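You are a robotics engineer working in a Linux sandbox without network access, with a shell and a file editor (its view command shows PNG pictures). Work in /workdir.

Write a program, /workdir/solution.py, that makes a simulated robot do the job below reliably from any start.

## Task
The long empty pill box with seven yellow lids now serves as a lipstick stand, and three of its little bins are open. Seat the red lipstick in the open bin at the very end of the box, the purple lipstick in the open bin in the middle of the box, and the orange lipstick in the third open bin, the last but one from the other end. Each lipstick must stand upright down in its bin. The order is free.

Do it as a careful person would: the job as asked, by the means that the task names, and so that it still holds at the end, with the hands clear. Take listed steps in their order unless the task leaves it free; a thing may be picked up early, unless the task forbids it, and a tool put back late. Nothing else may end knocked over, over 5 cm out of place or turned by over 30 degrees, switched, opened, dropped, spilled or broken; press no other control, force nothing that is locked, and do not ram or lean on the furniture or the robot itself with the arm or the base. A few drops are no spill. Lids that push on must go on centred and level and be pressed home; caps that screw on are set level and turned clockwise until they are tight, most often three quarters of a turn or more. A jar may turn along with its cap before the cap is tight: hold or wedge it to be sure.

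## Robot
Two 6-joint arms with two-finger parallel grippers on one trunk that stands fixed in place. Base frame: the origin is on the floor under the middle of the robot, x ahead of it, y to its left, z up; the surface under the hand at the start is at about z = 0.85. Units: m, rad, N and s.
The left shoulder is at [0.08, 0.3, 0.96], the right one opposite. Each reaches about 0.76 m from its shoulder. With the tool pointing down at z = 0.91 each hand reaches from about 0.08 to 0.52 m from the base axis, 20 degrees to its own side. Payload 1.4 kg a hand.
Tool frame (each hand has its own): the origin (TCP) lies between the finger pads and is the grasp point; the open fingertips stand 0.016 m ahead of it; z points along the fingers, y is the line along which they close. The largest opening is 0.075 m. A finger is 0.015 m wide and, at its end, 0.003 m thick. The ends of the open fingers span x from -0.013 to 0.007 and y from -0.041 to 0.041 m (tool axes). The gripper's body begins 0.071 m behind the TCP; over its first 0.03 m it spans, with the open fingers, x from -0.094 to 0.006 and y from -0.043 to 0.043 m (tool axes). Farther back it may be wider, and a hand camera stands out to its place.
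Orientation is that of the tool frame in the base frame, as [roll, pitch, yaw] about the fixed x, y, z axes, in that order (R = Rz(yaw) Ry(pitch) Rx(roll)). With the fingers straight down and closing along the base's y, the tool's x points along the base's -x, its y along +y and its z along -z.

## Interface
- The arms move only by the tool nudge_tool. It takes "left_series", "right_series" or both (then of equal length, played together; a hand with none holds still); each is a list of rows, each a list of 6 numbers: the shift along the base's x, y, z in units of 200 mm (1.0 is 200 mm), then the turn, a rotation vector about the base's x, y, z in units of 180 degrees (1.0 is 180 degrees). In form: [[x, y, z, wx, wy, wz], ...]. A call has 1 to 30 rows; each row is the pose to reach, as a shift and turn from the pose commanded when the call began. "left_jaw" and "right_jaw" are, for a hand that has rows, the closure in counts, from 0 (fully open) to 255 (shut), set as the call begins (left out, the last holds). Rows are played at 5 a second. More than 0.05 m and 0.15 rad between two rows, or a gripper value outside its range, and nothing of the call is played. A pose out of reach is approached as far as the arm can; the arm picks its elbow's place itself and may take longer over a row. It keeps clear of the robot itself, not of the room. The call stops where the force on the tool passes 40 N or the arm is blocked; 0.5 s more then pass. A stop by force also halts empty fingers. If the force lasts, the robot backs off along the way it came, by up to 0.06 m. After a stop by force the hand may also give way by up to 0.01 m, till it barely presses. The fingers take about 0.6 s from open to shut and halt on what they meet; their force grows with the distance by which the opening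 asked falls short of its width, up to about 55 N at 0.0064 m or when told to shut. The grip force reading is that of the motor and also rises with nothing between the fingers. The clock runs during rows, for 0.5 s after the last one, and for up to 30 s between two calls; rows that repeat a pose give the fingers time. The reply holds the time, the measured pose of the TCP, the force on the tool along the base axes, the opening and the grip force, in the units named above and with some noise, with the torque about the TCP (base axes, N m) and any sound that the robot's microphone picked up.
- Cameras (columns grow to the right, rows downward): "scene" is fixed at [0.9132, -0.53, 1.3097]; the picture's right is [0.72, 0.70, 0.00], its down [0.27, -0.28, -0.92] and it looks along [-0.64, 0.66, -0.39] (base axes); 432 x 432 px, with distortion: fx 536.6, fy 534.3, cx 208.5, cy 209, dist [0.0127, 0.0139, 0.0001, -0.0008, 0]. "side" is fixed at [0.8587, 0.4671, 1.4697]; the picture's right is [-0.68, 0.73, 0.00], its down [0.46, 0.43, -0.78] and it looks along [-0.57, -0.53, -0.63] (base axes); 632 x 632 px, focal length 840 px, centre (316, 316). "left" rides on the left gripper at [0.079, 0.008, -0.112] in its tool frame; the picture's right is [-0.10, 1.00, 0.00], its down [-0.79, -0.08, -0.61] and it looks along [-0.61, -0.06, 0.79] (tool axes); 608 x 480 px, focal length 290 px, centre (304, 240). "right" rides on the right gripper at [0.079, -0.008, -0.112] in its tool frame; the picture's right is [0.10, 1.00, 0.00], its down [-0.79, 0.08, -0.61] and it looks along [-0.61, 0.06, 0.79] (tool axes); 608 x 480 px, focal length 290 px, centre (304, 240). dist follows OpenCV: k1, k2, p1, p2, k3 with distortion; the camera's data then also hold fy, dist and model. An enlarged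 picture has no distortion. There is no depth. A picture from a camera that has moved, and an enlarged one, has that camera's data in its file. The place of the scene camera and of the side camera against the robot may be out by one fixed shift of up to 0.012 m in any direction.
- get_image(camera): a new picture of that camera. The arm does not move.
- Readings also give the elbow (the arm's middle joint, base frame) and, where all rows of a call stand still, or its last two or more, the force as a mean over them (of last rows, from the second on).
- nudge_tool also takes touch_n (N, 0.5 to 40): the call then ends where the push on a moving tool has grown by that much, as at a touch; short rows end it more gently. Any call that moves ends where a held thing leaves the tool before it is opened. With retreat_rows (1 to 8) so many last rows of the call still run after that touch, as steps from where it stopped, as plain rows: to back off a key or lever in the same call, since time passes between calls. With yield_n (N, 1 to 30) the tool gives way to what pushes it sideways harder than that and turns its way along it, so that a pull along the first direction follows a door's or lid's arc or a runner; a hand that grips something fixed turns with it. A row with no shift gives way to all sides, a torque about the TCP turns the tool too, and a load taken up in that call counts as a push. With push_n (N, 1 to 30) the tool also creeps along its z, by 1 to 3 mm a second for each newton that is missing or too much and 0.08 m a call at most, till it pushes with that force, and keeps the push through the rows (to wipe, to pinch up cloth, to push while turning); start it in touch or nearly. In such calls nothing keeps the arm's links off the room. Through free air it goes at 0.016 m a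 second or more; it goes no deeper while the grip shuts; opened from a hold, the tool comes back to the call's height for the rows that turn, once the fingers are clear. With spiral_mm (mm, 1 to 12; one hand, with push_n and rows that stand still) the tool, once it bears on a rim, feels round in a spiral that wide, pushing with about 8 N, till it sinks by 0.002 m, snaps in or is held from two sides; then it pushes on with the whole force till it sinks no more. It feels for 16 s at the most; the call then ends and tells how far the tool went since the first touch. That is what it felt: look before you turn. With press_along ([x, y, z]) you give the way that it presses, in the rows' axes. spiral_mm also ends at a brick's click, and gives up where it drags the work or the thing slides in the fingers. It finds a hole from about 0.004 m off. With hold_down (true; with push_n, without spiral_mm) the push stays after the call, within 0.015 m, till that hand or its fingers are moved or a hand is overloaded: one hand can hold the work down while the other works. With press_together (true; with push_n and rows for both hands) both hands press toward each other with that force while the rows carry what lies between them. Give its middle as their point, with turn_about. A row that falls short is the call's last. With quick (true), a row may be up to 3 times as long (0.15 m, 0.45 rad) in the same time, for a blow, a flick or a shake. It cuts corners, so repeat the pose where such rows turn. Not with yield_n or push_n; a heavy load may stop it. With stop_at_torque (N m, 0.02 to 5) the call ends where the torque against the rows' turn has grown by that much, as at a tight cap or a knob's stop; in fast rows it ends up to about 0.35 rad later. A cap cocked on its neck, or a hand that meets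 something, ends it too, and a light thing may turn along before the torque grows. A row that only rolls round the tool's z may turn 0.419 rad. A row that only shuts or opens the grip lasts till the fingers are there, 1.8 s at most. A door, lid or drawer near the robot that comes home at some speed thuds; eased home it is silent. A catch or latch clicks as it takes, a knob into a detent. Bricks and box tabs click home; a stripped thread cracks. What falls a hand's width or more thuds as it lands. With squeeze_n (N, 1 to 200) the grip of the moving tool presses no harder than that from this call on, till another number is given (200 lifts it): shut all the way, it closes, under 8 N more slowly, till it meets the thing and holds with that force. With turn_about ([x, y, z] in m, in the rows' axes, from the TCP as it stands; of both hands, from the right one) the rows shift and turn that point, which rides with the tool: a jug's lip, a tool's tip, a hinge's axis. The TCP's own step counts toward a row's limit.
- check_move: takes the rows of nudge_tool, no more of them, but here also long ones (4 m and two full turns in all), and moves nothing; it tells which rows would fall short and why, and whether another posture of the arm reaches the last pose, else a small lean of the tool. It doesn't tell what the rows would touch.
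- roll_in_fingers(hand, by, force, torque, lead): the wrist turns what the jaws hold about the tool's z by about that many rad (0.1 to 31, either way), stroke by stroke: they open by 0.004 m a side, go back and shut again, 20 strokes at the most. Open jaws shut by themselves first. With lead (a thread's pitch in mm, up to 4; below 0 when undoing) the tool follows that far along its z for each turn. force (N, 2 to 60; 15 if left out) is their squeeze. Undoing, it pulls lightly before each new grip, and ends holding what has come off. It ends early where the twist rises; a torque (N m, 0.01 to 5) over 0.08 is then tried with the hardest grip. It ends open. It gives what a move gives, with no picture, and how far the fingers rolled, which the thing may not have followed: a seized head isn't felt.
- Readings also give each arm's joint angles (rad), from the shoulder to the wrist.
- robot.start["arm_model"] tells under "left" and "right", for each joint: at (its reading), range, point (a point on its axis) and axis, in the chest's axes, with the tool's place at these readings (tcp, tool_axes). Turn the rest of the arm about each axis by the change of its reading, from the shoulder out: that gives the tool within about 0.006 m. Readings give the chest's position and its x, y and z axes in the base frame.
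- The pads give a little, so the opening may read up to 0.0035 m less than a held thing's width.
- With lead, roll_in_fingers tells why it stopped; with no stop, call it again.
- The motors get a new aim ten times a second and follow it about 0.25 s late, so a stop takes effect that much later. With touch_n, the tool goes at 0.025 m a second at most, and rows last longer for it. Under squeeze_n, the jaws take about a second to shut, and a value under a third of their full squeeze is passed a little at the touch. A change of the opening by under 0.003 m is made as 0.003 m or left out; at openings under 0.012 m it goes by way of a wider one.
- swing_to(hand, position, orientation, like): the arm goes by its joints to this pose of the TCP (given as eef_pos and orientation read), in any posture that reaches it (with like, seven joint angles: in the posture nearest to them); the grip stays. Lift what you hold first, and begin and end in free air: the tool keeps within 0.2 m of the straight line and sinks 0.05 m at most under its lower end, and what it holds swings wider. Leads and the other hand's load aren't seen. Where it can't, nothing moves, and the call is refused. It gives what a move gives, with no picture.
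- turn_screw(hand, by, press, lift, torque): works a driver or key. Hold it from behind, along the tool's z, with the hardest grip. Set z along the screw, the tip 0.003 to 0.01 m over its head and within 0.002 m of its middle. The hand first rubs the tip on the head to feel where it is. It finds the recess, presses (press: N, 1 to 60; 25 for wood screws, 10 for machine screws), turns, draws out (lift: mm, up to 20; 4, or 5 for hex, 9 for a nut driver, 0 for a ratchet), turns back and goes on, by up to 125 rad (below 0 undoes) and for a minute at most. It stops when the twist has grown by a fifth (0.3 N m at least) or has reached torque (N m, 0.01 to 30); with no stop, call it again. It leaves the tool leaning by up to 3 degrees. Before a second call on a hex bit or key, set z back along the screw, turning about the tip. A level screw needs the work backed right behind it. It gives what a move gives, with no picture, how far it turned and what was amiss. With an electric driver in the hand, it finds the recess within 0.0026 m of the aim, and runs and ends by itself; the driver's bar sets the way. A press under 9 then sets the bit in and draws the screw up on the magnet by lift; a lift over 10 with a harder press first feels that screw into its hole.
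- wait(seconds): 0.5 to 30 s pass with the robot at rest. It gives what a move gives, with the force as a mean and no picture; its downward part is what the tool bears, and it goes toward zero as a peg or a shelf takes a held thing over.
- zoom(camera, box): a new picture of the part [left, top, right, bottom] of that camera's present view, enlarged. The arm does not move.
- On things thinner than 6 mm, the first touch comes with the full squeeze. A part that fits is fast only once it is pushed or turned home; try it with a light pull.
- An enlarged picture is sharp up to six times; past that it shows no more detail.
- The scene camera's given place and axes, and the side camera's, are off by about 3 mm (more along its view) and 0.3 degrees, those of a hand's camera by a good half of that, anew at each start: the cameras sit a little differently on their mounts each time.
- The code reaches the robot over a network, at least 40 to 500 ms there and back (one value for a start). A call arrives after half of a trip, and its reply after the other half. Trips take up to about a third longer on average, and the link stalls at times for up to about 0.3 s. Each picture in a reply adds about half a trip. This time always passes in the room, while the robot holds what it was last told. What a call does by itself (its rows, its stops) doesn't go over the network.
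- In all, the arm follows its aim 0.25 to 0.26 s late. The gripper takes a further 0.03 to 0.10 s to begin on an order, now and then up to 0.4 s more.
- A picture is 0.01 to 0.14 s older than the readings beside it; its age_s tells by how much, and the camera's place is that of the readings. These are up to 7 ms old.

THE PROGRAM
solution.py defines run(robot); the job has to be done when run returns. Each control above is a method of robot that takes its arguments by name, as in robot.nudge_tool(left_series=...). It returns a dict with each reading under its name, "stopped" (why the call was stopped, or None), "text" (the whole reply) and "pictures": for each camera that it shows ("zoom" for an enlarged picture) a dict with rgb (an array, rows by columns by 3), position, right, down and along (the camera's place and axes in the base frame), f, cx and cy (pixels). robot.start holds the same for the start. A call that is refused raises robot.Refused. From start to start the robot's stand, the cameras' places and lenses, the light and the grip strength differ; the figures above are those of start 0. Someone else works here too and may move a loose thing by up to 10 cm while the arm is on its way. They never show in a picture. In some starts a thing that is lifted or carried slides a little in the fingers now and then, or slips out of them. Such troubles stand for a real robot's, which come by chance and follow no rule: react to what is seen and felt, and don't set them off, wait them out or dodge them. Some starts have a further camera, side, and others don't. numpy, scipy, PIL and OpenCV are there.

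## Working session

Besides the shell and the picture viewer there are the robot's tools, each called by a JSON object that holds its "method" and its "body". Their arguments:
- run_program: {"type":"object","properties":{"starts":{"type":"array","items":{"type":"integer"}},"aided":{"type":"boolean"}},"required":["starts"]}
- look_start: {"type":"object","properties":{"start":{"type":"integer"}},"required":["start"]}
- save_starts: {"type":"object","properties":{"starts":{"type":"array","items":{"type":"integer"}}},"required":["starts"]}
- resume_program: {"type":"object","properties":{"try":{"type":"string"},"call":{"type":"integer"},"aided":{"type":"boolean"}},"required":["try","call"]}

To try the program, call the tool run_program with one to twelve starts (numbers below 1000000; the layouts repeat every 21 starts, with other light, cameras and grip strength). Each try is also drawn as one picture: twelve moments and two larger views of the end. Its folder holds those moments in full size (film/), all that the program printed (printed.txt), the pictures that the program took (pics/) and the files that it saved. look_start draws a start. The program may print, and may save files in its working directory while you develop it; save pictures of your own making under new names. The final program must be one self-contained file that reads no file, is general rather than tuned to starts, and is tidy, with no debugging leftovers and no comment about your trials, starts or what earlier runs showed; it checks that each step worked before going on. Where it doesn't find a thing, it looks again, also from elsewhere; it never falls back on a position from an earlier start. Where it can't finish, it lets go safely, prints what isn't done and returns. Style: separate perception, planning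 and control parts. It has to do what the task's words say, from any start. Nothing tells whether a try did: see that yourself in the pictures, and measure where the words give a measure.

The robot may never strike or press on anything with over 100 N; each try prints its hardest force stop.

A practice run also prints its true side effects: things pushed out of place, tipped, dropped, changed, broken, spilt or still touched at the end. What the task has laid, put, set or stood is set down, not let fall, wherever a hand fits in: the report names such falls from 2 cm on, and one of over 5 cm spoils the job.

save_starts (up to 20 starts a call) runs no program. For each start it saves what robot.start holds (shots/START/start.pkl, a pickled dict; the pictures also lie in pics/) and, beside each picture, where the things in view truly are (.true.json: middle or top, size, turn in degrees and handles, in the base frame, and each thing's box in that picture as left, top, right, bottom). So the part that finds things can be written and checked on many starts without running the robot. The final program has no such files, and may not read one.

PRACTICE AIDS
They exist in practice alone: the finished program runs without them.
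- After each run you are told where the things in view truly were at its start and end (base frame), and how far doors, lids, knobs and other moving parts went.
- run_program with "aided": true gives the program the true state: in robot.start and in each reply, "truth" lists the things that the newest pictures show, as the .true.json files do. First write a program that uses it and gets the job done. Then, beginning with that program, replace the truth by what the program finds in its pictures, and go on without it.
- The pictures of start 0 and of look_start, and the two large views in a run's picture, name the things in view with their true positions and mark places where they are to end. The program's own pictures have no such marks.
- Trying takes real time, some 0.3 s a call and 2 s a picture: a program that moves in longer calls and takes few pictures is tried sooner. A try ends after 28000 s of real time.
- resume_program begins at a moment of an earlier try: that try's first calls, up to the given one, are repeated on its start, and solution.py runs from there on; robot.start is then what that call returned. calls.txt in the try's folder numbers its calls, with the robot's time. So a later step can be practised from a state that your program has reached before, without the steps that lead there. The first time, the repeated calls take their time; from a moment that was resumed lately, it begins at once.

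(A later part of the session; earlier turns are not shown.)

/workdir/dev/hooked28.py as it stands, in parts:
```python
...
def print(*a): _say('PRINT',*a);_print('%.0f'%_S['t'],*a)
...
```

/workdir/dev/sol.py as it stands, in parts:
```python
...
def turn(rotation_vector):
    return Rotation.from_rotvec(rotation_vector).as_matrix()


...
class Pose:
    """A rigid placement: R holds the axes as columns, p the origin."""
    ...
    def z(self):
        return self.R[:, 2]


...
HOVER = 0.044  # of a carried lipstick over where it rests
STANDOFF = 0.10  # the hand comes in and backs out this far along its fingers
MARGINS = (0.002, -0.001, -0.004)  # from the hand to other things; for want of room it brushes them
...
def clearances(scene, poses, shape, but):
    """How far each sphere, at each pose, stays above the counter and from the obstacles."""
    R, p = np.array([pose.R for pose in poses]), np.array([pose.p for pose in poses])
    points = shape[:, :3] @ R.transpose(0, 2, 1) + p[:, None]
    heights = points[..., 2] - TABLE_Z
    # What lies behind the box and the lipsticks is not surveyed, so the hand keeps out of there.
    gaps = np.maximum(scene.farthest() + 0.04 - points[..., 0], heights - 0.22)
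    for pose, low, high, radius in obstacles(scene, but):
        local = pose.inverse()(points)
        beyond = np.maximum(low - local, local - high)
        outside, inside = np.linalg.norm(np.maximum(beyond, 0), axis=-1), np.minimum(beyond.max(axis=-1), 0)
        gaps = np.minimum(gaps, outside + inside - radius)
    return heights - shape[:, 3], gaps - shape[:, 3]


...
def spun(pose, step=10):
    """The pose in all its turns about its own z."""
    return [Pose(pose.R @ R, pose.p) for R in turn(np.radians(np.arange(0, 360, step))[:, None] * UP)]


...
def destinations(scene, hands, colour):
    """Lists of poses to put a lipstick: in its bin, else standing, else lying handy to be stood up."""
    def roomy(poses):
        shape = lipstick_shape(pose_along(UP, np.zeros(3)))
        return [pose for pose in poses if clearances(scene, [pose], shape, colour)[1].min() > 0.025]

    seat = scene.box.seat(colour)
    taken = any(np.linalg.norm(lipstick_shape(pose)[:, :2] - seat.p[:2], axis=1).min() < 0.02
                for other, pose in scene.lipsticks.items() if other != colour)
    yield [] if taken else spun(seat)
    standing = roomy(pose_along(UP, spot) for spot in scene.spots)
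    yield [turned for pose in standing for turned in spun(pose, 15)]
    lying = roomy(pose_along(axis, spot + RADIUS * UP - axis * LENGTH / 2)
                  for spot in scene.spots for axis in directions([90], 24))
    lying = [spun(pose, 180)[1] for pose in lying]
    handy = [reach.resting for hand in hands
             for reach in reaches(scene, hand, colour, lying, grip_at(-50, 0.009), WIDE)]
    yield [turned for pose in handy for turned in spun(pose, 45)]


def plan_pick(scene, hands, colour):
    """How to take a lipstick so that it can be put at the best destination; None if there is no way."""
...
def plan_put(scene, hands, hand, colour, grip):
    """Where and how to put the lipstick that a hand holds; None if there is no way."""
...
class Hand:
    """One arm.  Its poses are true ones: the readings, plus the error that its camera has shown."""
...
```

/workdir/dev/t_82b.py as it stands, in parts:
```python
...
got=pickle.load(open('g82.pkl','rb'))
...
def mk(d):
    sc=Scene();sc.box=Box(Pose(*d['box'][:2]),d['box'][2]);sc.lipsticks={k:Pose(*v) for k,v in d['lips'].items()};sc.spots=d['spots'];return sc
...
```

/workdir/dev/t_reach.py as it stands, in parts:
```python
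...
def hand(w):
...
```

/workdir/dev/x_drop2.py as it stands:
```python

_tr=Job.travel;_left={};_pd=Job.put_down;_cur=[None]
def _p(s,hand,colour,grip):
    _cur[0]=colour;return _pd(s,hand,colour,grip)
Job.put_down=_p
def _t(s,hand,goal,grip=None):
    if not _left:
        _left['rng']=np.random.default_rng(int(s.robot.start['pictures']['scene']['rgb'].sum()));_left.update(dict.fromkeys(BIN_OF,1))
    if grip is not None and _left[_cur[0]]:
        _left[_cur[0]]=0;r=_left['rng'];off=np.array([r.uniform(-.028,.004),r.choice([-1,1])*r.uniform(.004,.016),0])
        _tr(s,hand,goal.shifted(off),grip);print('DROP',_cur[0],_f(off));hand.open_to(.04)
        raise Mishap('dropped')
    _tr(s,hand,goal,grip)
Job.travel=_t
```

```bash
cd /workdir/dev; python - <<'E'
s=open('p2_plan.py').read()
old='''        outside, inside = np.linalg.norm(np.maximum(beyond, 0), axis=-1), np.minimum(beyond.max(axis=-1), 0)
        gaps = np.minimum(gaps, outside + inside - radius)
'''
new='''        distances = np.linalg.norm(np.maximum(beyond, 0), axis=-1) + np.minimum(beyond.max(axis=-1), 0)
        gaps = np.minimum(gaps, distances - radius)
'''
assert old in s;s=s.replace(old,new)
old='''    """Lists of poses to put a lipstick: in its bin, else standing, else lying handy to be stood up."""
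'''
new='''    """Lists of poses to put a lipstick, the best kind first.

    Upright in its bin; standing on the counter; in its bin at a slight lean; lying handy to be stood up.
    """
'''
assert old in s;s=s.replace(old,new)
old='''    yield [turned for pose in standing for turned in spun(pose, 15)]
'''
new=old+'''    leaning = [seat @ Pose(turn([0, side * SLIGHT_LEAN, 0]), np.array([-0.002 * side, 0, 0.002]))
               for side in (1, -1)]
    yield [] if taken else [turned for pose in leaning for turned in spun(pose)]
'''
assert old in s;s=s.replace(old,new)
old="STANDOFF = 0.10"
new="SLIGHT_LEAN = np.radians(11)  # from this a lipstick rights itself when it is let go\nSTANDOFF = 0.10"
s=s.replace(old,new)
open('p2_plan.py','w').write(s)
E
./build.sh; awk 'length>105' sol.py; cp sol.py sol_v18.py; cat > t_82d.py <<'E'
from t_82b import *
for key in (62,103):
    d,c=got[key];sc=mk(d);hands=[Hand(R,s) for s in('left','right')];t=time.time()
    r=plan_pick(sc,hands,c);z=r.grip.z;print(r.hand.side,np.degrees(np.arctan2(z[0],-z[2])),r.opening,time.time()-t)
    p=plan_put(sc,hands,r.hand,c,r.grip);print(p.resting.p,p.resting.z)
E
python t_82d.py; cat x_lean.py x_drop.py; ./mk.sh x_drop2.py
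```

```text
left 70.00000000000001 0.05 1.245981216430664
[0.5784 0.0894 0.855 ] [ 0.1908 -0.0006  0.9816]
left 75.0 0.05 1.1829216480255127
[0.6222 0.0948 0.855 ] [ 0.1861 -0.0419  0.9816]

_lg,_grips,_move=Job.let_go,grips_for,Job.move;_todo={}
def _m(s,colour):
    global grips_for
    if not _todo:
        k=int(s.robot.start['pictures']['scene']['rgb'].sum())
        for i,c in enumerate(BIN_OF): _todo[c]=DIRS[(i+k)%len(DIRS)]
    if _todo[colour] is not None and np.cos(np.radians(_todo[colour]))<-.5: grips_for=lambda p:[([grip_at(l,0) for l in(25,30,35)],WIDE)]
    try: return _move(s,colour)
    except Impasse:
        if grips_for is not _grips: _todo[colour]=0
        raise
    finally: grips_for=_grips
Job.move=_m
def _l(s,hand,colour,opening,expected):
    if _todo[colour] is not None and s.scene.box.covers(expected.p):
        d=heading(np.radians(_todo[colour]));th=np.radians(28);grip=expected.inverse()@hand.pose;seat=s.scene.box.seat(colour)
        R=turn(np.cross(UP,d)*th)@expected.R
        hand.follow([Pose(R,seat.p-.0065*d+(RADIUS*np.sin(th)+.002)*UP)@grip],.003)
        print('LEAN',colour,_todo[colour]);_todo[colour]=None
    return _lg(s,hand,colour,opening,expected)
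Job.let_go=_l
_insp=Job.inspect;_n=[0]
def _w(s):
    s.clear_hands();s.survey(s.undone())
    for c in BIN_OF:
        for _ in range(2):
            try: s.move(c);break
            except Mishap as m: print(m);s.clear_hands();s.survey([c])
    print('believed seated after let_go:',[c for c in BIN_OF if s.scene.is_seated(c)])
    for c in BIN_OF: s.scene.note(c,s.scene.box.seat(c))
    try: s.inspect()
    except Mishap as m: print(m)
    s.clear_hands();s.survey(list(BIN_OF));print('survey seated:',[c for c in BIN_OF if s.scene.is_seated(c)])
Job.work=_w
DIRS=[0,180,150,-30]

_travel=Job.travel;_D={'left':None,'colour':None,'rng':None}
_put=Job.put_down
def _p(s,hand,colour,grip):
    _D['colour']=colour;return _put(s,hand,colour,grip)
Job.put_down=_p
def _t(s,hand,goal,grip=None):
    if _D['rng'] is None:
        _D['rng']=np.random.default_rng(int(s.robot.start['pictures']['scene']['rgb'].sum())+SEED);_D['left']=set(DROP)
    rng=_D['rng']
    if grip is not None and _D['colour'] in _D['left'] and s.scene.box.covers((goal@grip.inverse()).p):
        _D['left'].discard(_D['colour']);f=rng.uniform(LOW,1.0)
        a=hand.pose;R=turn(turn_of(goal.R@a.R.T)*f)@a.R
        tilt=turn([rng.normal()*.06,rng.normal()*.1,0])
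        hand.follow([Pose(tilt@R,a.p+f*(goal.p-a.p)+.003*UP)],FAST)
        _say('DROP',_D['colour'],'%.2f'%f);hand.open_to(.04);hand.shut()
        raise Mishap('dropped %s at %.2f'%(_D['colour'],f))
    return _travel(s,hand,goal,grip)
Job.travel=_t
SEED=1;LOW=0.6;DROP=("red","purple","orange")
_init=Job.__init__
def _i(s,robot): _init(s,robot);s.fixed_cameras=['scene']
Job.__init__=_i
1410 sol.py
```

{"method": "run_program", "body": {"starts": [82,86,87,88,89,90]}}

```text
start 82: the program ran to its end; ended at 660 s after 359 calls; force stops 1, the hardest at 49 N; side effects: lipstick/cap was pushed out of place; lipstick/cap came off; picture: runs/029_start82/film.png
truly, at the start (base frame, m): red lipstick middle [0.48, 0.12, 0.882], turned -90.0 degrees; monday cell of the morning pill box top [0.58, 0.095, 0.853], turned -90.0 degrees; purple lipstick middle [0.48, 0.0, 0.882], turned -90.0 degrees; thursday cell of the morning pill box top [0.58, 0.0, 0.853], turned -90.0 degrees; orange lipstick middle [0.48, -0.12, 0.882], turned -90.0 degrees; saturday cell of the morning pill box top [0.58, -0.063, 0.853], turned -90.0 degrees; lipstick cap middle [0.48, -0.12, 0.899], turned -90.0 degrees; lipstick cap middle [0.48, 0.12, 0.899], turned -90.0 degrees; oils drawer middle [0.571, 0.314, 0.716], slid to 0.0 (shut 0.0, open 0.312); cuticle pusher middle [0.655, 0.298, 0.854], turned -86.0 degrees; sunday lid of the morning pill box middle [0.577, -0.095, 0.872], turned to -0.0 degrees (shut 0.0, open 115.0); battery drawer middle [0.571, -0.164, 0.716], slid to 0.0 (shut 0.0, open 0.312); monday lid of the morning pill box middle [0.611, 0.095, 0.892], turned to 115.0 degrees (shut 0.0, open 115.0); tuesday lid of the morning pill box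 middle [0.577, 0.064, 0.872], turned to -0.0 degrees (shut 0.0, open 115.0); lipstick cap middle [0.48, 0.0, 0.899], turned -90.0 degrees; calcium tablet middle [0.658, -0.467, 0.857], turned -90.0 degrees
truly, at the end (base frame, m): monday cell of the morning pill box top [0.575, 0.101, 0.853], turned -89.0 degrees; purple lipstick middle [0.57, 0.01, 0.885], turned -79.0 degrees; thursday cell of the morning pill box top [0.577, 0.006, 0.853], turned -89.0 degrees; orange lipstick middle [0.572, -0.054, 0.885], turned -109.0 degrees; saturday cell of the morning pill box top [0.578, -0.058, 0.853], turned -89.0 degrees; lipstick cap middle [0.482, 0.102, 0.86], turned 165.0 degrees; sunday lid of the morning pill box middle [0.575, -0.089, 0.872], turned to -0.0 degrees (shut 0.0, open 115.0); lipstick cap middle [0.572, -0.054, 0.902], turned -109.0 degrees; cuticle pusher middle [0.655, 0.298, 0.854], turned -86.0 degrees; monday lid of the morning pill box middle [0.605, 0.102, 0.892], turned to 115.0 degrees (shut 0.0, open 115.0); rechargeable battery middle [0.672, -0.259, 0.857], turned 80.0 degrees; rechargeable battery middle [0.672, -0.199, 0.857], turned -82.0 degrees; saturday lid of the morning pill box middle [0.609, -0.057, 0.892], turned to 115.0 degrees (shut 0.0, open 115.0); tuesday lid of the morning pill box middle [0.572, 0.069, 0.872], turned to -0.0 degrees (shut 0.0, open 115.0); rechargeable battery middle [0.688, -0.291, 0.857], turned -70.0 degrees; rechargeable battery middle [0.688, -0.229, 0.857], turned -102.0 degrees
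truly, parts that move: oils drawer slides from 0 (shut) to 312 (open) mm: 0 at the start, 0 to 0 on the way, 0 at the end; sunday lid of the morning pill box turns from 0 (shut) to 115 (open) degrees: -0 at the start, -0 to -0 on the way, -0 at the end; battery drawer slides from 0 (shut) to 312 (open) mm: 0 at the start, 0 to 0 on the way, 0 at the end; monday lid of the morning pill box turns from 0 (shut) to 115 (open) degrees: 115 at the start, 115 to 115 on the way, 115 at the end; tuesday lid of the morning pill box turns from 0 (shut) to 115 (open) degrees: -0 at the start, -0 to -0 on the way, -0 at the end; monday lid of the evening pill box turns from 0 (shut) to 115 (open) degrees: -0 at the start, -0 to -0 on the way, -0 at the end; saturday lid of the morning pill box turns from 0 (shut) to 115 (open) degrees: 115 at the start, 115 to 115 on the way, 115 at the end; friday lid of the morning pill box turns from 0 (shut) to 115 (open) degrees: -0 at the start, -0 to -0 on the way, -0 at the end
37 Looking afresh: stopped in row 11 (left hand): the held thing left the tool; the commanded pose is now the measured one.
73 DROP purple [1.5 -4.0 0.0]
75 Looking afresh: dropped.
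116 DROP orange [-14.6 -7.8 0.0]
117 Looking afresh: dropped.
152 Looking afresh: stopped in row 15 (left hand): the force on the tool passed its limit at 49 N (the readings are from after the stop); the commanded pose is now the measured one.
320 Looking afresh: the purple lipstick cannot be set down.
466 Looking afresh: the red lipstick is not to be seen.
562 Looking afresh: the red lipstick is not to be seen.
610 Looking afresh: the red lipstick is not to be seen.
656 Looking afresh: the red lipstick is not to be seen.
660 Not seated: red.

start 86: the program ran to its end; ended at 380 s after 170 calls; force stops 0; side effects: none; picture: runs/029_start86/film.png
truly, at the start (base frame, m): red lipstick middle [0.48, 0.12, 0.882], turned -90.0 degrees; monday cell of the morning pill box top [0.58, 0.095, 0.853], turned -90.0 degrees; purple lipstick middle [0.48, 0.0, 0.882], turned -90.0 degrees; thursday cell of the morning pill box top [0.58, 0.0, 0.853], turned -90.0 degrees; orange lipstick middle [0.48, -0.12, 0.882], turned -90.0 degrees; saturday cell of the morning pill box top [0.58, -0.063, 0.853], turned -90.0 degrees; lipstick cap middle [0.48, 0.12, 0.899], turned -90.0 degrees; lipstick cap middle [0.48, -0.12, 0.899], turned -90.0 degrees; oils drawer middle [0.571, 0.314, 0.716], slid to 0.0 (shut 0.0, open 0.312); cuticle pusher middle [0.655, 0.298, 0.854], turned -86.0 degrees; sunday lid of the morning pill box middle [0.577, -0.095, 0.872], turned to -0.0 degrees (shut 0.0, open 115.0); battery drawer middle [0.571, -0.164, 0.716], slid to 0.0 (shut 0.0, open 0.312); monday lid of the morning pill box middle [0.611, 0.095, 0.892], turned to 115.0 degrees (shut 0.0, open 115.0); tuesday lid of the morning pill box middle [0.577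, 0.064, 0.872], turned to -0.0 degrees (shut 0.0, open 115.0); lipstick cap middle [0.48, 0.0, 0.899], turned -90.0 degrees; saturday lid of the morning pill box middle [0.611, -0.063, 0.892], turned to 115.0 degrees (shut 0.0, open 115.0)
truly, at the end (base frame, m): red lipstick middle [0.58, 0.095, 0.885], turned -112.0 degrees; monday cell of the morning pill box top [0.58, 0.095, 0.853], turned -90.0 degrees; purple lipstick middle [0.58, 0.003, 0.885], turned -166.0 degrees; thursday cell of the morning pill box top [0.58, 0.0, 0.853], turned -90.0 degrees; orange lipstick middle [0.579, -0.065, 0.885], turned -55.0 degrees; saturday cell of the morning pill box top [0.58, -0.063, 0.853], turned -90.0 degrees; lipstick cap middle [0.58, 0.095, 0.902], turned -112.0 degrees; sunday lid of the morning pill box middle [0.576, -0.095, 0.872], turned to -0.0 degrees (shut 0.0, open 115.0); lipstick cap middle [0.579, -0.065, 0.902], turned -55.0 degrees; cuticle pusher middle [0.655, 0.298, 0.854], turned -86.0 degrees; rechargeable battery middle [0.672, -0.259, 0.857], turned 80.0 degrees; monday lid of the morning pill box middle [0.611, 0.095, 0.892], turned to 115.0 degrees (shut 0.0, open 115.0); rechargeable battery middle [0.672, -0.199, 0.857], turned -82.0 degrees; rechargeable battery middle [0.688, -0.291, 0.857], turned -70.0 degrees; saturday lid of the morning pill box middle [0.611, -0.063, 0.892], turned to 115.0 degrees (shut 0.0, open 115.0); tuesday lid of the morning pill box middle [0.576, 0.063, 0.872], turned to -0.0 degrees (shut 0.0, open 115.0)
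truly, parts that move: oils drawer slides from 0 (shut) to 312 (open) mm: 0 at the start, 0 to 0 on the way, 0 at the end; sunday lid of the morning pill box turns from 0 (shut) to 115 (open) degrees: -0 at the start, -0 to -0 on the way, -0 at the end; battery drawer slides from 0 (shut) to 312 (open) mm: 0 at the start, 0 to 0 on the way, 0 at the end; monday lid of the morning pill box turns from 0 (shut) to 115 (open) degrees: 115 at the start, 115 to 115 on the way, 115 at the end; tuesday lid of the morning pill box turns from 0 (shut) to 115 (open) degrees: -0 at the start, -0 to -0 on the way, -0 at the end; saturday lid of the morning pill box turns from 0 (shut) to 115 (open) degrees: 115 at the start, 115 to 115 on the way, 115 at the end; friday lid of the morning pill box turns from 0 (shut) to 115 (open) degrees: -0 at the start, -0 to -0 on the way, -0 at the end; wednesday lid of the morning pill box turns from 0 (shut) to 115 (open) degrees: -0 at the start, -0 to -0 on the way, -0 at the end
46 DROP red [-27.9 -13.7 0.0]
48 Looking afresh: dropped.
88 DROP purple [-11.1 10.8 0.0]
90 Looking afresh: dropped.
129 DROP orange [-5.8 12.5 0.0]
132 Looking afresh: dropped.
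380 All three lipsticks stand in their bins.

start 87: the program ran to its end; ended at 419 s after 210 calls; force stops 0; side effects: none; picture: runs/029_start87/film.png
truly, at the start (base frame, m): red lipstick middle [0.48, 0.17, 0.882], turned -90.0 degrees; monday cell of the morning pill box top [0.58, 0.145, 0.853], turned -90.0 degrees; purple lipstick middle [0.48, 0.05, 0.882], turned -90.0 degrees; thursday cell of the morning pill box top [0.58, 0.05, 0.853], turned -90.0 degrees; orange lipstick middle [0.48, -0.07, 0.882], turned -90.0 degrees; saturday cell of the morning pill box top [0.58, -0.013, 0.853], turned -90.0 degrees; lipstick cap middle [0.48, 0.17, 0.899], turned -90.0 degrees; lipstick cap middle [0.48, -0.07, 0.899], turned -90.0 degrees; oils drawer middle [0.571, 0.364, 0.716], slid to 0.0 (shut 0.0, open 0.312); tuesday lid of the morning pill box middle [0.577, 0.114, 0.872], turned to -0.0 degrees (shut 0.0, open 115.0); monday lid of the morning pill box middle [0.611, 0.145, 0.892], turned to 115.0 degrees (shut 0.0, open 115.0); lipstick cap middle [0.48, 0.05, 0.899], turned -90.0 degrees; wednesday lid of the morning pill box middle [0.577, 0.082, 0.872], turned to -0.0 degrees (shut 0.0, open 115.0); battery drawer middle [0.571, -0.114, 0.716], slid to 0.0 (shut 0.0, open 0.312); morning pill box middle [0.58, 0.05, 0.86], turned -90.0 degrees; sunday lid of the morning pill box middle [0.577, -0.045, 0.872], turned to -0.0 degrees (shut 0.0, open 115.0)
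truly, at the end (base frame, m): red lipstick middle [0.586, 0.147, 0.885], turned 122.0 degrees; monday cell of the morning pill box top [0.581, 0.145, 0.853], turned -90.0 degrees; purple lipstick middle [0.578, 0.054, 0.885], turned -80.0 degrees; thursday cell of the morning pill box top [0.581, 0.05, 0.853], turned -90.0 degrees; orange lipstick middle [0.581, -0.015, 0.885], turned 81.0 degrees; saturday cell of the morning pill box top [0.581, -0.013, 0.853], turned -90.0 degrees; lipstick cap middle [0.586, 0.147, 0.902], turned 122.0 degrees; monday lid of the morning pill box middle [0.612, 0.145, 0.892], turned to 115.0 degrees (shut 0.0, open 115.0); tuesday lid of the morning pill box middle [0.577, 0.113, 0.872], turned to -0.0 degrees (shut 0.0, open 115.0); wednesday lid of the morning pill box middle [0.577, 0.082, 0.872], turned to -0.0 degrees (shut 0.0, open 115.0); cuticle pusher middle [0.655, 0.348, 0.854], turned -86.0 degrees; lipstick cap middle [0.578, 0.054, 0.902], turned -80.0 degrees; toothbrush switch middle [0.724, 0.19, 0.947], slid to -0.0 (shut 0.0, open 0.008); blue brush head middle [0.737, 0.19, 1.032], turned -90.0 degrees; rechargeable battery middle [0.672, -0.209, 0.857], turned 80.0 degrees; thursday lid of the morning pill box middle [0.612, 0.05, 0.892], turned to 115.0 degrees (shut 0.0, open 115.0)
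truly, parts that move: oils drawer slides from 0 (shut) to 312 (open) mm: 0 at the start, 0 to 0 on the way, 0 at the end; tuesday lid of the morning pill box turns from 0 (shut) to 115 (open) degrees: -0 at the start, -0 to -0 on the way, -0 at the end; monday lid of the morning pill box turns from 0 (shut) to 115 (open) degrees: 115 at the start, 115 to 115 on the way, 115 at the end; wednesday lid of the morning pill box turns from 0 (shut) to 115 (open) degrees: -0 at the start, -0 to -0 on the way, -0 at the end; battery drawer slides from 0 (shut) to 312 (open) mm: 0 at the start, 0 to 0 on the way, 0 at the end; sunday lid of the morning pill box turns from 0 (shut) to 115 (open) degrees: -0 at the start, -0 to -0 on the way, -0 at the end; thursday lid of the morning pill box turns from 0 (shut) to 115 (open) degrees: 115 at the start, 115 to 115 on the way, 115 at the end; monday lid of the evening pill box turns from 0 (shut) to 115 (open) degrees: -0 at the start, -0 to -0 on the way, -0 at the end
39 DROP red [-22.4 10.0 0.0]
41 Looking afresh: dropped.
73 DROP purple [0.8 6.7 0.0]
75 Looking afresh: dropped.
118 Looking afresh: stopped in row 12 (right hand): the held thing left the tool; the commanded pose is now the measured one.
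271 Looking afresh: stopped in row 6 (right hand): the held thing left the tool; the commanded pose is now the measured one.
419 All three lipsticks stand in their bins.

start 88: the program ran to its end; ended at 348 s after 181 calls; force stops 0; side effects: none; picture: runs/029_start88/film.png
truly, at the start (base frame, m): red lipstick middle [0.53, 0.12, 0.882], turned -90.0 degrees; monday cell of the morning pill box top [0.63, 0.095, 0.853], turned -90.0 degrees; purple lipstick middle [0.53, 0.0, 0.882], turned -90.0 degrees; thursday cell of the morning pill box top [0.63, 0.0, 0.853], turned -90.0 degrees; orange lipstick middle [0.53, -0.12, 0.882], turned -90.0 degrees; saturday cell of the morning pill box top [0.63, -0.063, 0.853], turned -90.0 degrees; lipstick cap middle [0.53, -0.12, 0.899], turned -90.0 degrees; lipstick cap middle [0.53, 0.12, 0.899], turned -90.0 degrees; oils drawer middle [0.621, 0.314, 0.716], slid to 0.0 (shut 0.0, open 0.312); sunday lid of the morning pill box middle [0.627, -0.095, 0.872], turned to -0.0 degrees (shut 0.0, open 115.0); cuticle pusher middle [0.705, 0.298, 0.854], turned -86.0 degrees; battery drawer middle [0.621, -0.164, 0.716], slid to 0.0 (shut 0.0, open 0.312); rechargeable battery middle [0.722, -0.259, 0.857], turned 80.0 degrees; lipstick cap middle [0.53, 0.0, 0.899], turned -90.0 degrees; monday lid of the evening pill box middle [0.516, -0.605, 0.872], turned to -0.0 degrees (shut 0.0, open 115.0); tuesday lid of the morning pill box middle [0.627, 0.064, 0.872], turned to -0.0 degrees (shut 0.0, open 115.0)
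truly, at the end (base frame, m): red lipstick middle [0.627, 0.096, 0.885], turned 162.0 degrees; monday cell of the morning pill box top [0.631, 0.095, 0.853], turned -90.0 degrees; purple lipstick middle [0.631, 0.001, 0.885], turned -144.0 degrees; thursday cell of the morning pill box top [0.631, 0.0, 0.853], turned -90.0 degrees; orange lipstick middle [0.63, -0.066, 0.885], turned -35.0 degrees; saturday cell of the morning pill box top [0.631, -0.063, 0.853], turned -90.0 degrees; lipstick cap middle [0.627, 0.096, 0.902], turned 162.0 degrees; sunday lid of the morning pill box middle [0.628, -0.095, 0.872], turned to -0.0 degrees (shut 0.0, open 115.0); monday lid of the morning pill box middle [0.661, 0.095, 0.892], turned to 115.0 degrees (shut 0.0, open 115.0); lipstick cap middle [0.63, -0.066, 0.902], turned -35.0 degrees; tuesday lid of the morning pill box middle [0.627, 0.064, 0.872], turned to -0.0 degrees (shut 0.0, open 115.0); cuticle pusher middle [0.705, 0.298, 0.854], turned -86.0 degrees; rechargeable battery middle [0.722, -0.259, 0.857], turned 80.0 degrees; monday lid of the evening pill box middle [0.516, -0.605, 0.872], turned to -0.0 degrees (shut 0.0, open 115.0); wednesday lid of the morning pill box middle [0.627, 0.032, 0.872], turned to -0.0 degrees (shut 0.0, open 115.0); rechargeable battery middle [0.738, -0.291, 0.857], turned -70.0 degrees
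truly, parts that move: oils drawer slides from 0 (shut) to 312 (open) mm: 0 at the start, 0 to 0 on the way, 0 at the end; sunday lid of the morning pill box turns from 0 (shut) to 115 (open) degrees: -0 at the start, -0 to -0 on the way, -0 at the end; battery drawer slides from 0 (shut) to 312 (open) mm: 0 at the start, 0 to 0 on the way, 0 at the end; monday lid of the evening pill box turns from 0 (shut) to 115 (open) degrees: -0 at the start, -0 to -0 on the way, -0 at the end; tuesday lid of the morning pill box turns from 0 (shut) to 115 (open) degrees: -0 at the start, -0 to -0 on the way, -0 at the end; monday lid of the morning pill box turns from 0 (shut) to 115 (open) degrees: 115 at the start, 115 to 115 on the way, 115 at the end; saturday lid of the morning pill box turns from 0 (shut) to 115 (open) degrees: 115 at the start, 115 to 115 on the way, 115 at the end; wednesday lid of the morning pill box turns from 0 (shut) to 115 (open) degrees: -0 at the start, -0 to -0 on the way, -0 at the end
39 DROP red [-19.5 -10.3 0.0]
41 Looking afresh: dropped.
71 DROP purple [-17.4 -11.1 0.0]
72 Looking afresh: dropped.
107 DROP orange [-22.4 7.0 0.0]
109 Looking afresh: dropped.
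348 All three lipsticks stand in their bins.

start 89: the program ran to its end; ended at 396 s after 212 calls; force stops 0; side effects: none; picture: runs/029_start89/film.png
truly, at the start (base frame, m): red lipstick middle [0.48, 0.12, 0.882], turned -90.0 degrees; monday cell of the morning pill box top [0.58, 0.095, 0.853], turned -90.0 degrees; purple lipstick middle [0.48, 0.0, 0.882], turned -90.0 degrees; thursday cell of the morning pill box top [0.58, 0.0, 0.853], turned -90.0 degrees; orange lipstick middle [0.48, -0.12, 0.882], turned -90.0 degrees; saturday cell of the morning pill box top [0.58, -0.063, 0.853], turned -90.0 degrees; lipstick cap middle [0.48, -0.12, 0.899], turned -90.0 degrees; lipstick cap middle [0.48, 0.12, 0.899], turned -90.0 degrees; oils drawer middle [0.571, 0.314, 0.716], slid to 0.0 (shut 0.0, open 0.312); cuticle pusher middle [0.655, 0.298, 0.854], turned -86.0 degrees; sunday lid of the morning pill box middle [0.577, -0.095, 0.872], turned to -0.0 degrees (shut 0.0, open 115.0); battery drawer middle [0.571, -0.164, 0.716], slid to 0.0 (shut 0.0, open 0.312); rechargeable battery middle [0.672, -0.259, 0.857], turned 80.0 degrees; rechargeable battery middle [0.688, -0.291, 0.857], turned -70.0 degrees; rechargeable battery middle [0.672, -0.199, 0.857], turned -82.0 degrees; monday lid of the morning pill box middle [0.611, 0.095, 0.892], turned to 115.0 degrees (shut 0.0, open 115.0)
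truly, at the end (base frame, m): red lipstick middle [0.576, 0.097, 0.885], turned -33.0 degrees; monday cell of the morning pill box top [0.58, 0.095, 0.853], turned -90.0 degrees; purple lipstick middle [0.58, 0.001, 0.885], turned -99.0 degrees; thursday cell of the morning pill box top [0.58, 0.0, 0.853], turned -90.0 degrees; orange lipstick middle [0.579, -0.063, 0.885], turned -59.0 degrees; saturday cell of the morning pill box top [0.58, -0.063, 0.853], turned -90.0 degrees; lipstick cap middle [0.576, 0.097, 0.902], turned -33.0 degrees; sunday lid of the morning pill box middle [0.576, -0.095, 0.872], turned to -0.0 degrees (shut 0.0, open 115.0); lipstick cap middle [0.579, -0.063, 0.902], turned -59.0 degrees; cuticle pusher middle [0.655, 0.298, 0.854], turned -86.0 degrees; rechargeable battery middle [0.672, -0.259, 0.857], turned 80.0 degrees; monday lid of the morning pill box middle [0.611, 0.095, 0.892], turned to 115.0 degrees (shut 0.0, open 115.0); rechargeable battery middle [0.672, -0.199, 0.857], turned -82.0 degrees; tuesday lid of the morning pill box middle [0.577, 0.063, 0.872], turned to -0.0 degrees (shut 0.0, open 115.0); rechargeable battery middle [0.688, -0.291, 0.857], turned -70.0 degrees; saturday lid of the morning pill box middle [0.61, -0.063, 0.892], turned to 115.0 degrees (shut 0.0, open 115.0)
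truly, parts that move: oils drawer slides from 0 (shut) to 312 (open) mm: 0 at the start, 0 to 0 on the way, 0 at the end; sunday lid of the morning pill box turns from 0 (shut) to 115 (open) degrees: -0 at the start, -0 to -0 on the way, -0 at the end; battery drawer slides from 0 (shut) to 312 (open) mm: 0 at the start, 0 to 0 on the way, 0 at the end; monday lid of the morning pill box turns from 0 (shut) to 115 (open) degrees: 115 at the start, 115 to 115 on the way, 115 at the end; tuesday lid of the morning pill box turns from 0 (shut) to 115 (open) degrees: -0 at the start, -0 to -0 on the way, -0 at the end; wednesday lid of the morning pill box turns from 0 (shut) to 115 (open) degrees: -0 at the start, -0 to -0 on the way, -0 at the end; thursday lid of the morning pill box turns from 0 (shut) to 115 (open) degrees: 115 at the start, 115 to 115 on the way, 115 at the end; friday lid of the morning pill box turns from 0 (shut) to 115 (open) degrees: -0 at the start, -0 to -0 on the way, -0 at the end
40 DROP red [-6.9 7.5 0.0]
42 Looking afresh: dropped.
75 DROP purple [-26.1 15.1 0.0]
76 Looking afresh: dropped.
111 DROP orange [-1.9 6.9 0.0]
113 Looking afresh: dropped.
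208 Looking afresh: stopped in row 9 (right hand): the held thing left the tool; the commanded pose is now the measured one.
396 All three lipsticks stand in their bins.

start 90: the program ran to its end; ended at 414 s after 203 calls; force stops 0; side effects: none; picture: runs/029_start90/film.png
truly, at the start (base frame, m): red lipstick middle [0.48, 0.17, 0.882], turned -90.0 degrees; monday cell of the morning pill box top [0.58, 0.145, 0.853], turned -90.0 degrees; purple lipstick middle [0.48, 0.05, 0.882], turned -90.0 degrees; thursday cell of the morning pill box top [0.58, 0.05, 0.853], turned -90.0 degrees; orange lipstick middle [0.48, -0.07, 0.882], turned -90.0 degrees; saturday cell of the morning pill box top [0.58, -0.013, 0.853], turned -90.0 degrees; lipstick cap middle [0.48, 0.17, 0.899], turned -90.0 degrees; lipstick cap middle [0.48, -0.07, 0.899], turned -90.0 degrees; tuesday lid of the morning pill box middle [0.577, 0.114, 0.872], turned to -0.0 degrees (shut 0.0, open 115.0); cuticle pusher middle [0.655, 0.348, 0.854], turned -86.0 degrees; monday lid of the morning pill box middle [0.611, 0.145, 0.892], turned to 115.0 degrees (shut 0.0, open 115.0); lipstick cap middle [0.48, 0.05, 0.899], turned -90.0 degrees; wednesday lid of the morning pill box middle [0.577, 0.082, 0.872], turned to -0.0 degrees (shut 0.0, open 115.0); rechargeable battery middle [0.672, -0.209, 0.857], turned 80.0 degrees; rechargeable battery middle [0.688, -0.241, 0.857], turned -70.0 degrees; battery drawer middle [0.571, -0.114, 0.716], slid to 0.0 (shut 0.0, open 0.312)
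truly, at the end (base frame, m): red lipstick middle [0.578, 0.144, 0.885], turned 62.0 degrees; monday cell of the morning pill box top [0.58, 0.145, 0.853], turned -90.0 degrees; purple lipstick middle [0.578, 0.047, 0.885], turned -54.0 degrees; thursday cell of the morning pill box top [0.58, 0.05, 0.853], turned -90.0 degrees; orange lipstick middle [0.58, -0.013, 0.885], turned -122.0 degrees; saturday cell of the morning pill box top [0.58, -0.014, 0.853], turned -90.0 degrees; lipstick cap middle [0.578, 0.144, 0.902], turned 62.0 degrees; monday lid of the morning pill box middle [0.611, 0.145, 0.892], turned to 115.0 degrees (shut 0.0, open 115.0); tuesday lid of the morning pill box middle [0.577, 0.113, 0.872], turned to -0.0 degrees (shut 0.0, open 115.0); wednesday lid of the morning pill box middle [0.577, 0.081, 0.872], turned to -0.0 degrees (shut 0.0, open 115.0); cuticle pusher middle [0.655, 0.348, 0.854], turned -86.0 degrees; lipstick cap middle [0.578, 0.047, 0.902], turned -53.0 degrees; rechargeable battery middle [0.672, -0.209, 0.857], turned 80.0 degrees; sunday lid of the morning pill box middle [0.577, -0.045, 0.872], turned to -0.0 degrees (shut 0.0, open 115.0); calcium tablet middle [0.658, -0.417, 0.857], turned -90.0 degrees; rechargeable battery middle [0.688, -0.241, 0.857], turned -70.0 degrees
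truly, parts that move: tuesday lid of the morning pill box turns from 0 (shut) to 115 (open) degrees: -0 at the start, -0 to -0 on the way, -0 at the end; monday lid of the morning pill box turns from 0 (shut) to 115 (open) degrees: 115 at the start, 115 to 115 on the way, 115 at the end; wednesday lid of the morning pill box turns from 0 (shut) to 115 (open) degrees: -0 at the start, -0 to -0 on the way, -0 at the end; battery drawer slides from 0 (shut) to 312 (open) mm: 0 at the start, 0 to 0 on the way, 0 at the end; toothbrush switch slides from 0 (shut) to 8 (open) mm: -0 at the start, -0 to -0 on the way, -0 at the end; monday lid of the evening pill box turns from 0 (shut) to 115 (open) degrees: -0 at the start, -0 to -0 on the way, -0 at the end; thursday lid of the morning pill box turns from 0 (shut) to 115 (open) degrees: 115 at the start, 115 to 115 on the way, 115 at the end; friday lid of the morning pill box turns from 0 (shut) to 115 (open) degrees: -0 at the start, -0 to -0 on the way, -0 at the end
38 DROP red [-16.0 13.9 0.0]
40 Looking afresh: dropped.
69 Looking afresh: stopped in row 9 (left hand): the held thing left the tool; the commanded pose is now the measured one.
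106 DROP orange [-8.6 -12.5 0.0]
108 Looking afresh: dropped.
214 DROP purple [-19.5 -5.0 0.0]
216 Looking afresh: dropped.
414 All three lipsticks stand in their bins.
```

```bash
cd /workdir/dev; awk '{t=$1+0} (t>25&&t<48)||(t>117&&t<200)' ../runs/029_start82/trace.txt | grep -v "error" | cut -c1-175 | head -120
```

```text
  27.0 #12   follow left to [482.9 114.1 901.0] miss [-0.3 -0.2 0.3] [0.0 -0.1 0.0] op 49.9
  27.0 #13   lip red ('[483.3 114.5 847.8]', '[0.1 -0.5 57.3]', '0.99')
  31.2 #14 shut 0.0192
  33.5 #15   follow left to [485.6 112.9 946.7] miss [1.1 0.2 1.5] [-0.1 -0.3 0.2] op 19.2
  33.5 #16   box ('[581.2 -5.8 850.5]', '[0.2 0.0 -0.5]', '0.93')
  33.5 #16   held red ('[481.7 113.8 889.3]', '[0.2 -0.9 57.3]', 'slid', '[-3.2 1.7 -2.2]', '1.2')
  33.5 #16   lip purple ('[480.7 -4.2 849.8]', '[-0.3 -0.5 57.3]', '0.90')
  33.5 #16   lip orange None
  33.5 #16 PUT red left lean 45 th 45 az -2 at [582.0 89.2 853.0] ax [0.0 -0.0 1.0] op 0.050 sc 3.47
  37.3 #17 STOPPED stopped in row 11 (left hand): the held thing left the tool; the commanded pose is now the measured one
  37.3 #17 PRINT Looking afresh: stopped in row 11 (left hand): the held thing left the tool; the commanded pose is now the measured one.
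  37.3 #17 CLEAR_HANDS
  38.5 #18   follow left to [561.3 86.0 955.6] miss [0.0 0.0 0.0] [0.0 0.0 0.0] op 0.0
  42.9 #19   follow left to [410.0 290.0 1040.0] miss [-0.4 -0.7 -2.0] [-0.3 0.5 -0.1] op 0.0
  42.9 #19 SURVEY
  42.9 #20   box ('[580.3 -6.1 844.5]', '[0.1 0.1 -0.1]', '0.91')
  42.9 #20   lip red ('[513.3 81.0 855.4]', '[50.4 -6.7 26.4]', '0.83')
  42.9 #20   lip purple ('[479.1 -6.1 850.0]', '[-0.0 0.1 57.3]', '0.91')
  42.9 #20   lip orange ('[478.8 -128.3 850.0]', '[-0.1 0.0 57.3]', '0.93')
  42.9 #21   box ('[581.2 2.8 843.1]', '[0.1 0.1 -0.3]', '0.88')
  42.9 #21   lip red ('[521.5 83.7 864.6]', '[49.5 -7.9 27.8]', '0.88')
  42.9 #21   lip purple ('[480.4 -6.4 850.0]', '[-0.2 -0.1 57.3]', '0.95')
  42.9 #21   lip orange ('[480.4 -126.7 850.0]', '[-0.1 0.0 57.3]', '0.79')
  42.9 #22   box ('[581.9 -6.5 851.8]', '[-0.1 -0.8 -0.2]', '0.90')
  42.9 #22   lip red ('[518.0 87.7 859.8]', '[50.7 -7.8 25.5]', '0.94')
  42.9 #22   lip purple ('[480.3 -5.1 849.9]', '[-0.2 -0.2 57.3]', '0.99')
  42.9 #22   lip orange ('[480.3 -125.0 850.0]', '[-0.3 -0.2 57.3]', '0.95')
  42.9 #23   box ('[580.2 -4.8 849.5]', '[-0.0 0.0 0.1]', '0.91')
  42.9 #23   lip red None
  42.9 #23   lip purple ('[480.1 -8.4 849.9]', '[-0.5 -0.0 57.3]', '0.98')
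  42.9 #23   lip orange ('[479.8 -128.6 849.9]', '[-0.2 0.2 57.3]', '0.86')
  42.9 #23   noted red [517.6 87.6 859.2] [0.9 -0.1 0.5]
  42.9 #23   noted purple [480.4 -6.0 850.0] [0.0 -0.0 1.0]
  42.9 #23   noted orange [480.4 -126.7 850.0] [-0.0 -0.0 1.0]
  42.9 #23 PICK purple right lean 50 th 50 az 20 at [480.4 -6.0 850.0] ax [0.0 -0.0 1.0] op 0.050 sc 3.45
 117.2 #62 PRINT Looking afresh: dropped.
 117.2 #62 CLEAR_HANDS
 118.4 #63   follow right to [568.4 -71.9 950.0] miss [0.3 -1.0 -3.5] [-0.1 -0.1 -0.1] op 40.3
 123.0 #64   follow right to [410.0 -290.0 1040.0] miss [2.1 -0.9 -0.0] [0.5 -0.5 0.5] op 40.3
 123.0 #64 SURVEY
 123.0 #65   box ('[581.2 -5.8 844.5]', '[0.0 0.1 -0.0]', '0.86')
 123.0 #65   lip red ('[513.7 84.6 857.8]', '[51.3 -6.5 24.6]', '0.91')
 123.0 #65   lip purple None
 123.0 #65   lip orange ('[585.8 -79.6 860.2]', '[-47.0 -23.3 23.1]', '0.75')
 123.0 #66   box ('[582.9 2.0 845.5]', '[0.1 0.1 -0.5]', '0.86')
 123.0 #66   lip red ('[518.8 84.7 862.9]', '[50.4 -7.9 26.1]', '0.75')
 123.0 #66   lip purple ('[569.2 -16.4 862.2]', '[32.7 39.2 26.0]', '0.61')
 123.0 #66   lip orange ('[594.0 -63.7 864.6]', '[-48.5 -22.6 20.4]', '0.96')
 123.0 #67   box ('[585.4 -6.5 847.2]', '[-0.4 -1.2 -0.2]', '0.86')
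 123.0 #67   lip red ('[515.9 85.1 859.7]', '[51.1 -5.1 25.5]', '0.97')
 123.0 #67   lip purple ('[584.5 -20.4 859.9]', '[16.2 40.6 37.0]', '0.92')
 123.0 #67   lip orange ('[591.6 -59.6 866.4]', '[-39.4 -37.1 18.8]', '0.99')
 123.0 #68   box ('[583.2 -11.6 839.3]', '[-2.1 -0.9 -0.1]', '0.84')
 123.0 #68   lip red ('[519.3 95.1 857.6]', '[52.4 -5.0 22.5]', '0.95')
 123.0 #68   lip purple ('[576.9 -4.4 857.0]', '[33.2 29.4 36.3]', '0.90')
 123.0 #68   lip orange None
 123.0 #68   noted red [515.4 86.2 859.7] [0.9 -0.1 0.4]
 123.0 #68   noted purple [573.1 -11.6 860.4] [0.6 0.5 0.6]
 123.0 #68   noted orange [593.9 -63.7 864.7] [-0.8 -0.4 0.4]
 123.0 #68 PICK red left lean 115 th 51 az -6 at [515.4 86.2 859.7] ax [0.9 -0.1 0.4] op 0.050 sc 2.86
 135.6 #70   follow left to [481.1 90.0 953.6] miss [0.5 0.1 1.7] [0.2 -0.3 -0.1] op 50.2
 135.6 #71   box ('[579.5 -4.5 852.8]', '[0.7 1.3 0.1]', '0.93')
 135.6 #71   lip purple ('[574.0 -12.9 860.4]', '[31.7 30.3 36.9]', '0.88')
 135.6 #71   lip orange ('[596.2 -66.1 864.7]', '[-45.5 -25.7 23.4]', '0.93')
 135.6 #71   lip red ('[515.5 86.8 858.9]', '[51.4 -6.4 24.6]', '0.93')
 138.4 #72   follow left to [523.8 85.5 918.1] miss [-1.4 -0.6 -1.5] [0.3 0.2 -0.3] op 50.2
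 138.4 #73   lip red ('[517.5 87.6 858.3]', '[51.2 -5.8 25.0]', '0.85')
 140.9 #74   follow left to [560.1 82.7 889.0] miss [-1.0 -1.2 -0.3] [0.2 -0.0 -0.0] op 50.2
 140.9 #75   lip red ('[517.1 86.5 858.5]', '[51.2 -5.8 25.2]', '0.93')
 145.1 #76 shut 0.02
 147.4 #77   follow left to [563.6 82.8 935.1] miss [0.0 -0.3 2.9] [-0.1 -0.4 0.0] op 20.0
 147.4 #78   box ('[581.5 -5.3 850.9]', '[-0.1 -0.3 0.5]', '0.91')
 147.4 #78   held red ('[516.3 86.0 899.1]', '[51.4 -4.7 24.8]', 'slid', '[-3.3 -0.1 -1.6]', '1.5')
 147.4 #78   lip purple ('[574.6 -13.2 860.4]', '[30.5 31.6 36.8]', '0.89')
 147.4 #78   lip orange ('[595.7 -65.2 864.8]', '[-45.6 -25.7 23.3]', '0.82')
 147.4 #78 PUT red left lean 115 th 25 az -77 at [435.8 88.6 860.4] ax [0.3 -1.0 0.0] op 0.050 sc 2.63
 152.2 #79 STOPPED stopped in row 15 (left hand): the force on the tool passed its limit at 49 N (the readings are from after the stop); the commanded pose is now the measured
 152.2 #79 PRINT Looking afresh: stopped in row 15 (left hand): the force on the tool passed its limit at 49 N (the readings are from after the stop); the commanded pose is no
 152.2 #79 CLEAR_HANDS
 154.3 #80   follow left to [489.5 42.8 950.0] miss [2.6 -2.3 3.0] [-0.9 -0.4 0.1] op 25.0
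 158.1 #81   follow left to [558.0 81.5 934.4] miss [0.9 -3.7 4.0] [-0.6 -0.8 -0.1] op 25.0
 160.1 #82   follow left to [557.2 85.2 900.4] miss [1.7 -1.3 2.1] [-0.3 -0.5 -0.1] op 25.0
 161.1 #83   nudge [-0.0 -0.0 -5.0] at [555.8 86.8 892.8]
 162.1 #84   nudge [-0.0 -0.0 -5.0] at [555.7 86.9 887.7]
 163.0 #85   nudge [-0.0 -0.0 -5.0] at [557.6 86.0 885.8]
 164.0 #86   nudge [-0.0 -0.0 -5.0] at [560.1 84.5 885.2]
 165.0 #87   nudge [-0.0 -0.0 -5.0] at [563.2 83.2 884.6]
 166.0 #88   relax [563.7 84.1 885.6]
 166.0 #88 sunk [563.7 84.1 885.6] to 890.4
 171.7 #90   follow left to [485.5 92.3 947.5] miss [1.6 -2.5 2.4] [-0.6 -0.7 -0.1] op 49.9
 176.1 #91   follow left to [410.0 290.0 1040.0] miss [1.0 -4.0 1.6] [-1.2 -0.1 -0.2] op 49.9
 176.1 #91 SURVEY
 176.1 #92   box ('[581.4 -5.2 844.7]', '[0.0 0.1 -0.0]', '0.87')
 176.1 #92   lip red None
 176.1 #92   lip purple None
 176.1 #92   lip orange ('[585.4 -80.2 859.6]', '[-46.9 -23.2 23.3]', '0.72')
 176.1 #93   box ('[582.9 2.0 845.3]', '[0.1 0.1 -0.6]', '0.88')
 176.1 #93   lip red None
 176.1 #93   lip purple ('[569.1 -14.2 860.9]', '[33.5 37.0 28.1]', '0.63')
 176.1 #93   lip orange ('[595.0 -63.1 865.9]', '[-48.9 -22.5 19.5]', '0.95')
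 176.1 #94   box ('[585.2 -8.2 849.1]', '[-0.4 -1.1 -0.1]', '0.86')
 176.1 #94   lip red None
 176.1 #94   lip purple ('[586.8 -18.3 861.9]', '[11.0 42.3 37.0]', '0.90')
 176.1 #94   lip orange ('[596.0 -68.2 863.7]', '[-43.9 -29.6 21.9]', '0.98')
 176.1 #95   box ('[582.2 -3.4 849.0]', '[0.1 -0.1 0.2]', '0.86')
 176.1 #95   lip red None
 176.1 #95   lip purple ('[578.6 -1.0 856.2]', '[33.5 28.7 36.6]', '0.87')
 176.1 #95   lip orange None
 182.3 #96   follow left to [425.2 40.8 984.4] miss [2.3 -2.7 4.1] [-0.8 -1.0 0.3] op 49.9
 182.3 #97   box ('[578.5 -3.5 854.3]', '[0.3 1.4 -0.1]', '0.93')
 182.3 #97   lip red None
 182.3 #97   lip purple ('[569.3 -11.0 861.5]', '[33.9 29.0 36.0]', '0.95')
 182.3 #97   lip orange ('[600.7 -65.8 862.3]', '[-43.7 -29.7 22.2]', '0.99')
 187.2 #98   follow left to [410.0 290.0 1040.0] miss [3.0 -3.7 3.3] [-0.9 -0.6 -0.0] op 49.9
 191.6 #99   follow right to [425.2 -51.1 984.4] miss [-1.4 -0.1 3.1] [0.1 -0.9 0.9] op 40.3
 191.6 #100   box ('[575.4 4.4 854.0]', '[2.3 1.7 -0.6]', '0.93')
 191.6 #100   lip red None
 191.6 #100   lip purple ('[585.1 -6.3 855.0]', '[30.9 29.3 38.3]', '0.84')
 191.6 #100   lip orange ('[599.1 -63.4 862.0]', '[-46.8 -23.0 23.8]', '0.69')
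 196.3 #101   follow right to [410.0 -290.0 1040.0] miss [-0.1 -1.0 0.1] [0.6 -0.3 0.7] op 40.3
```

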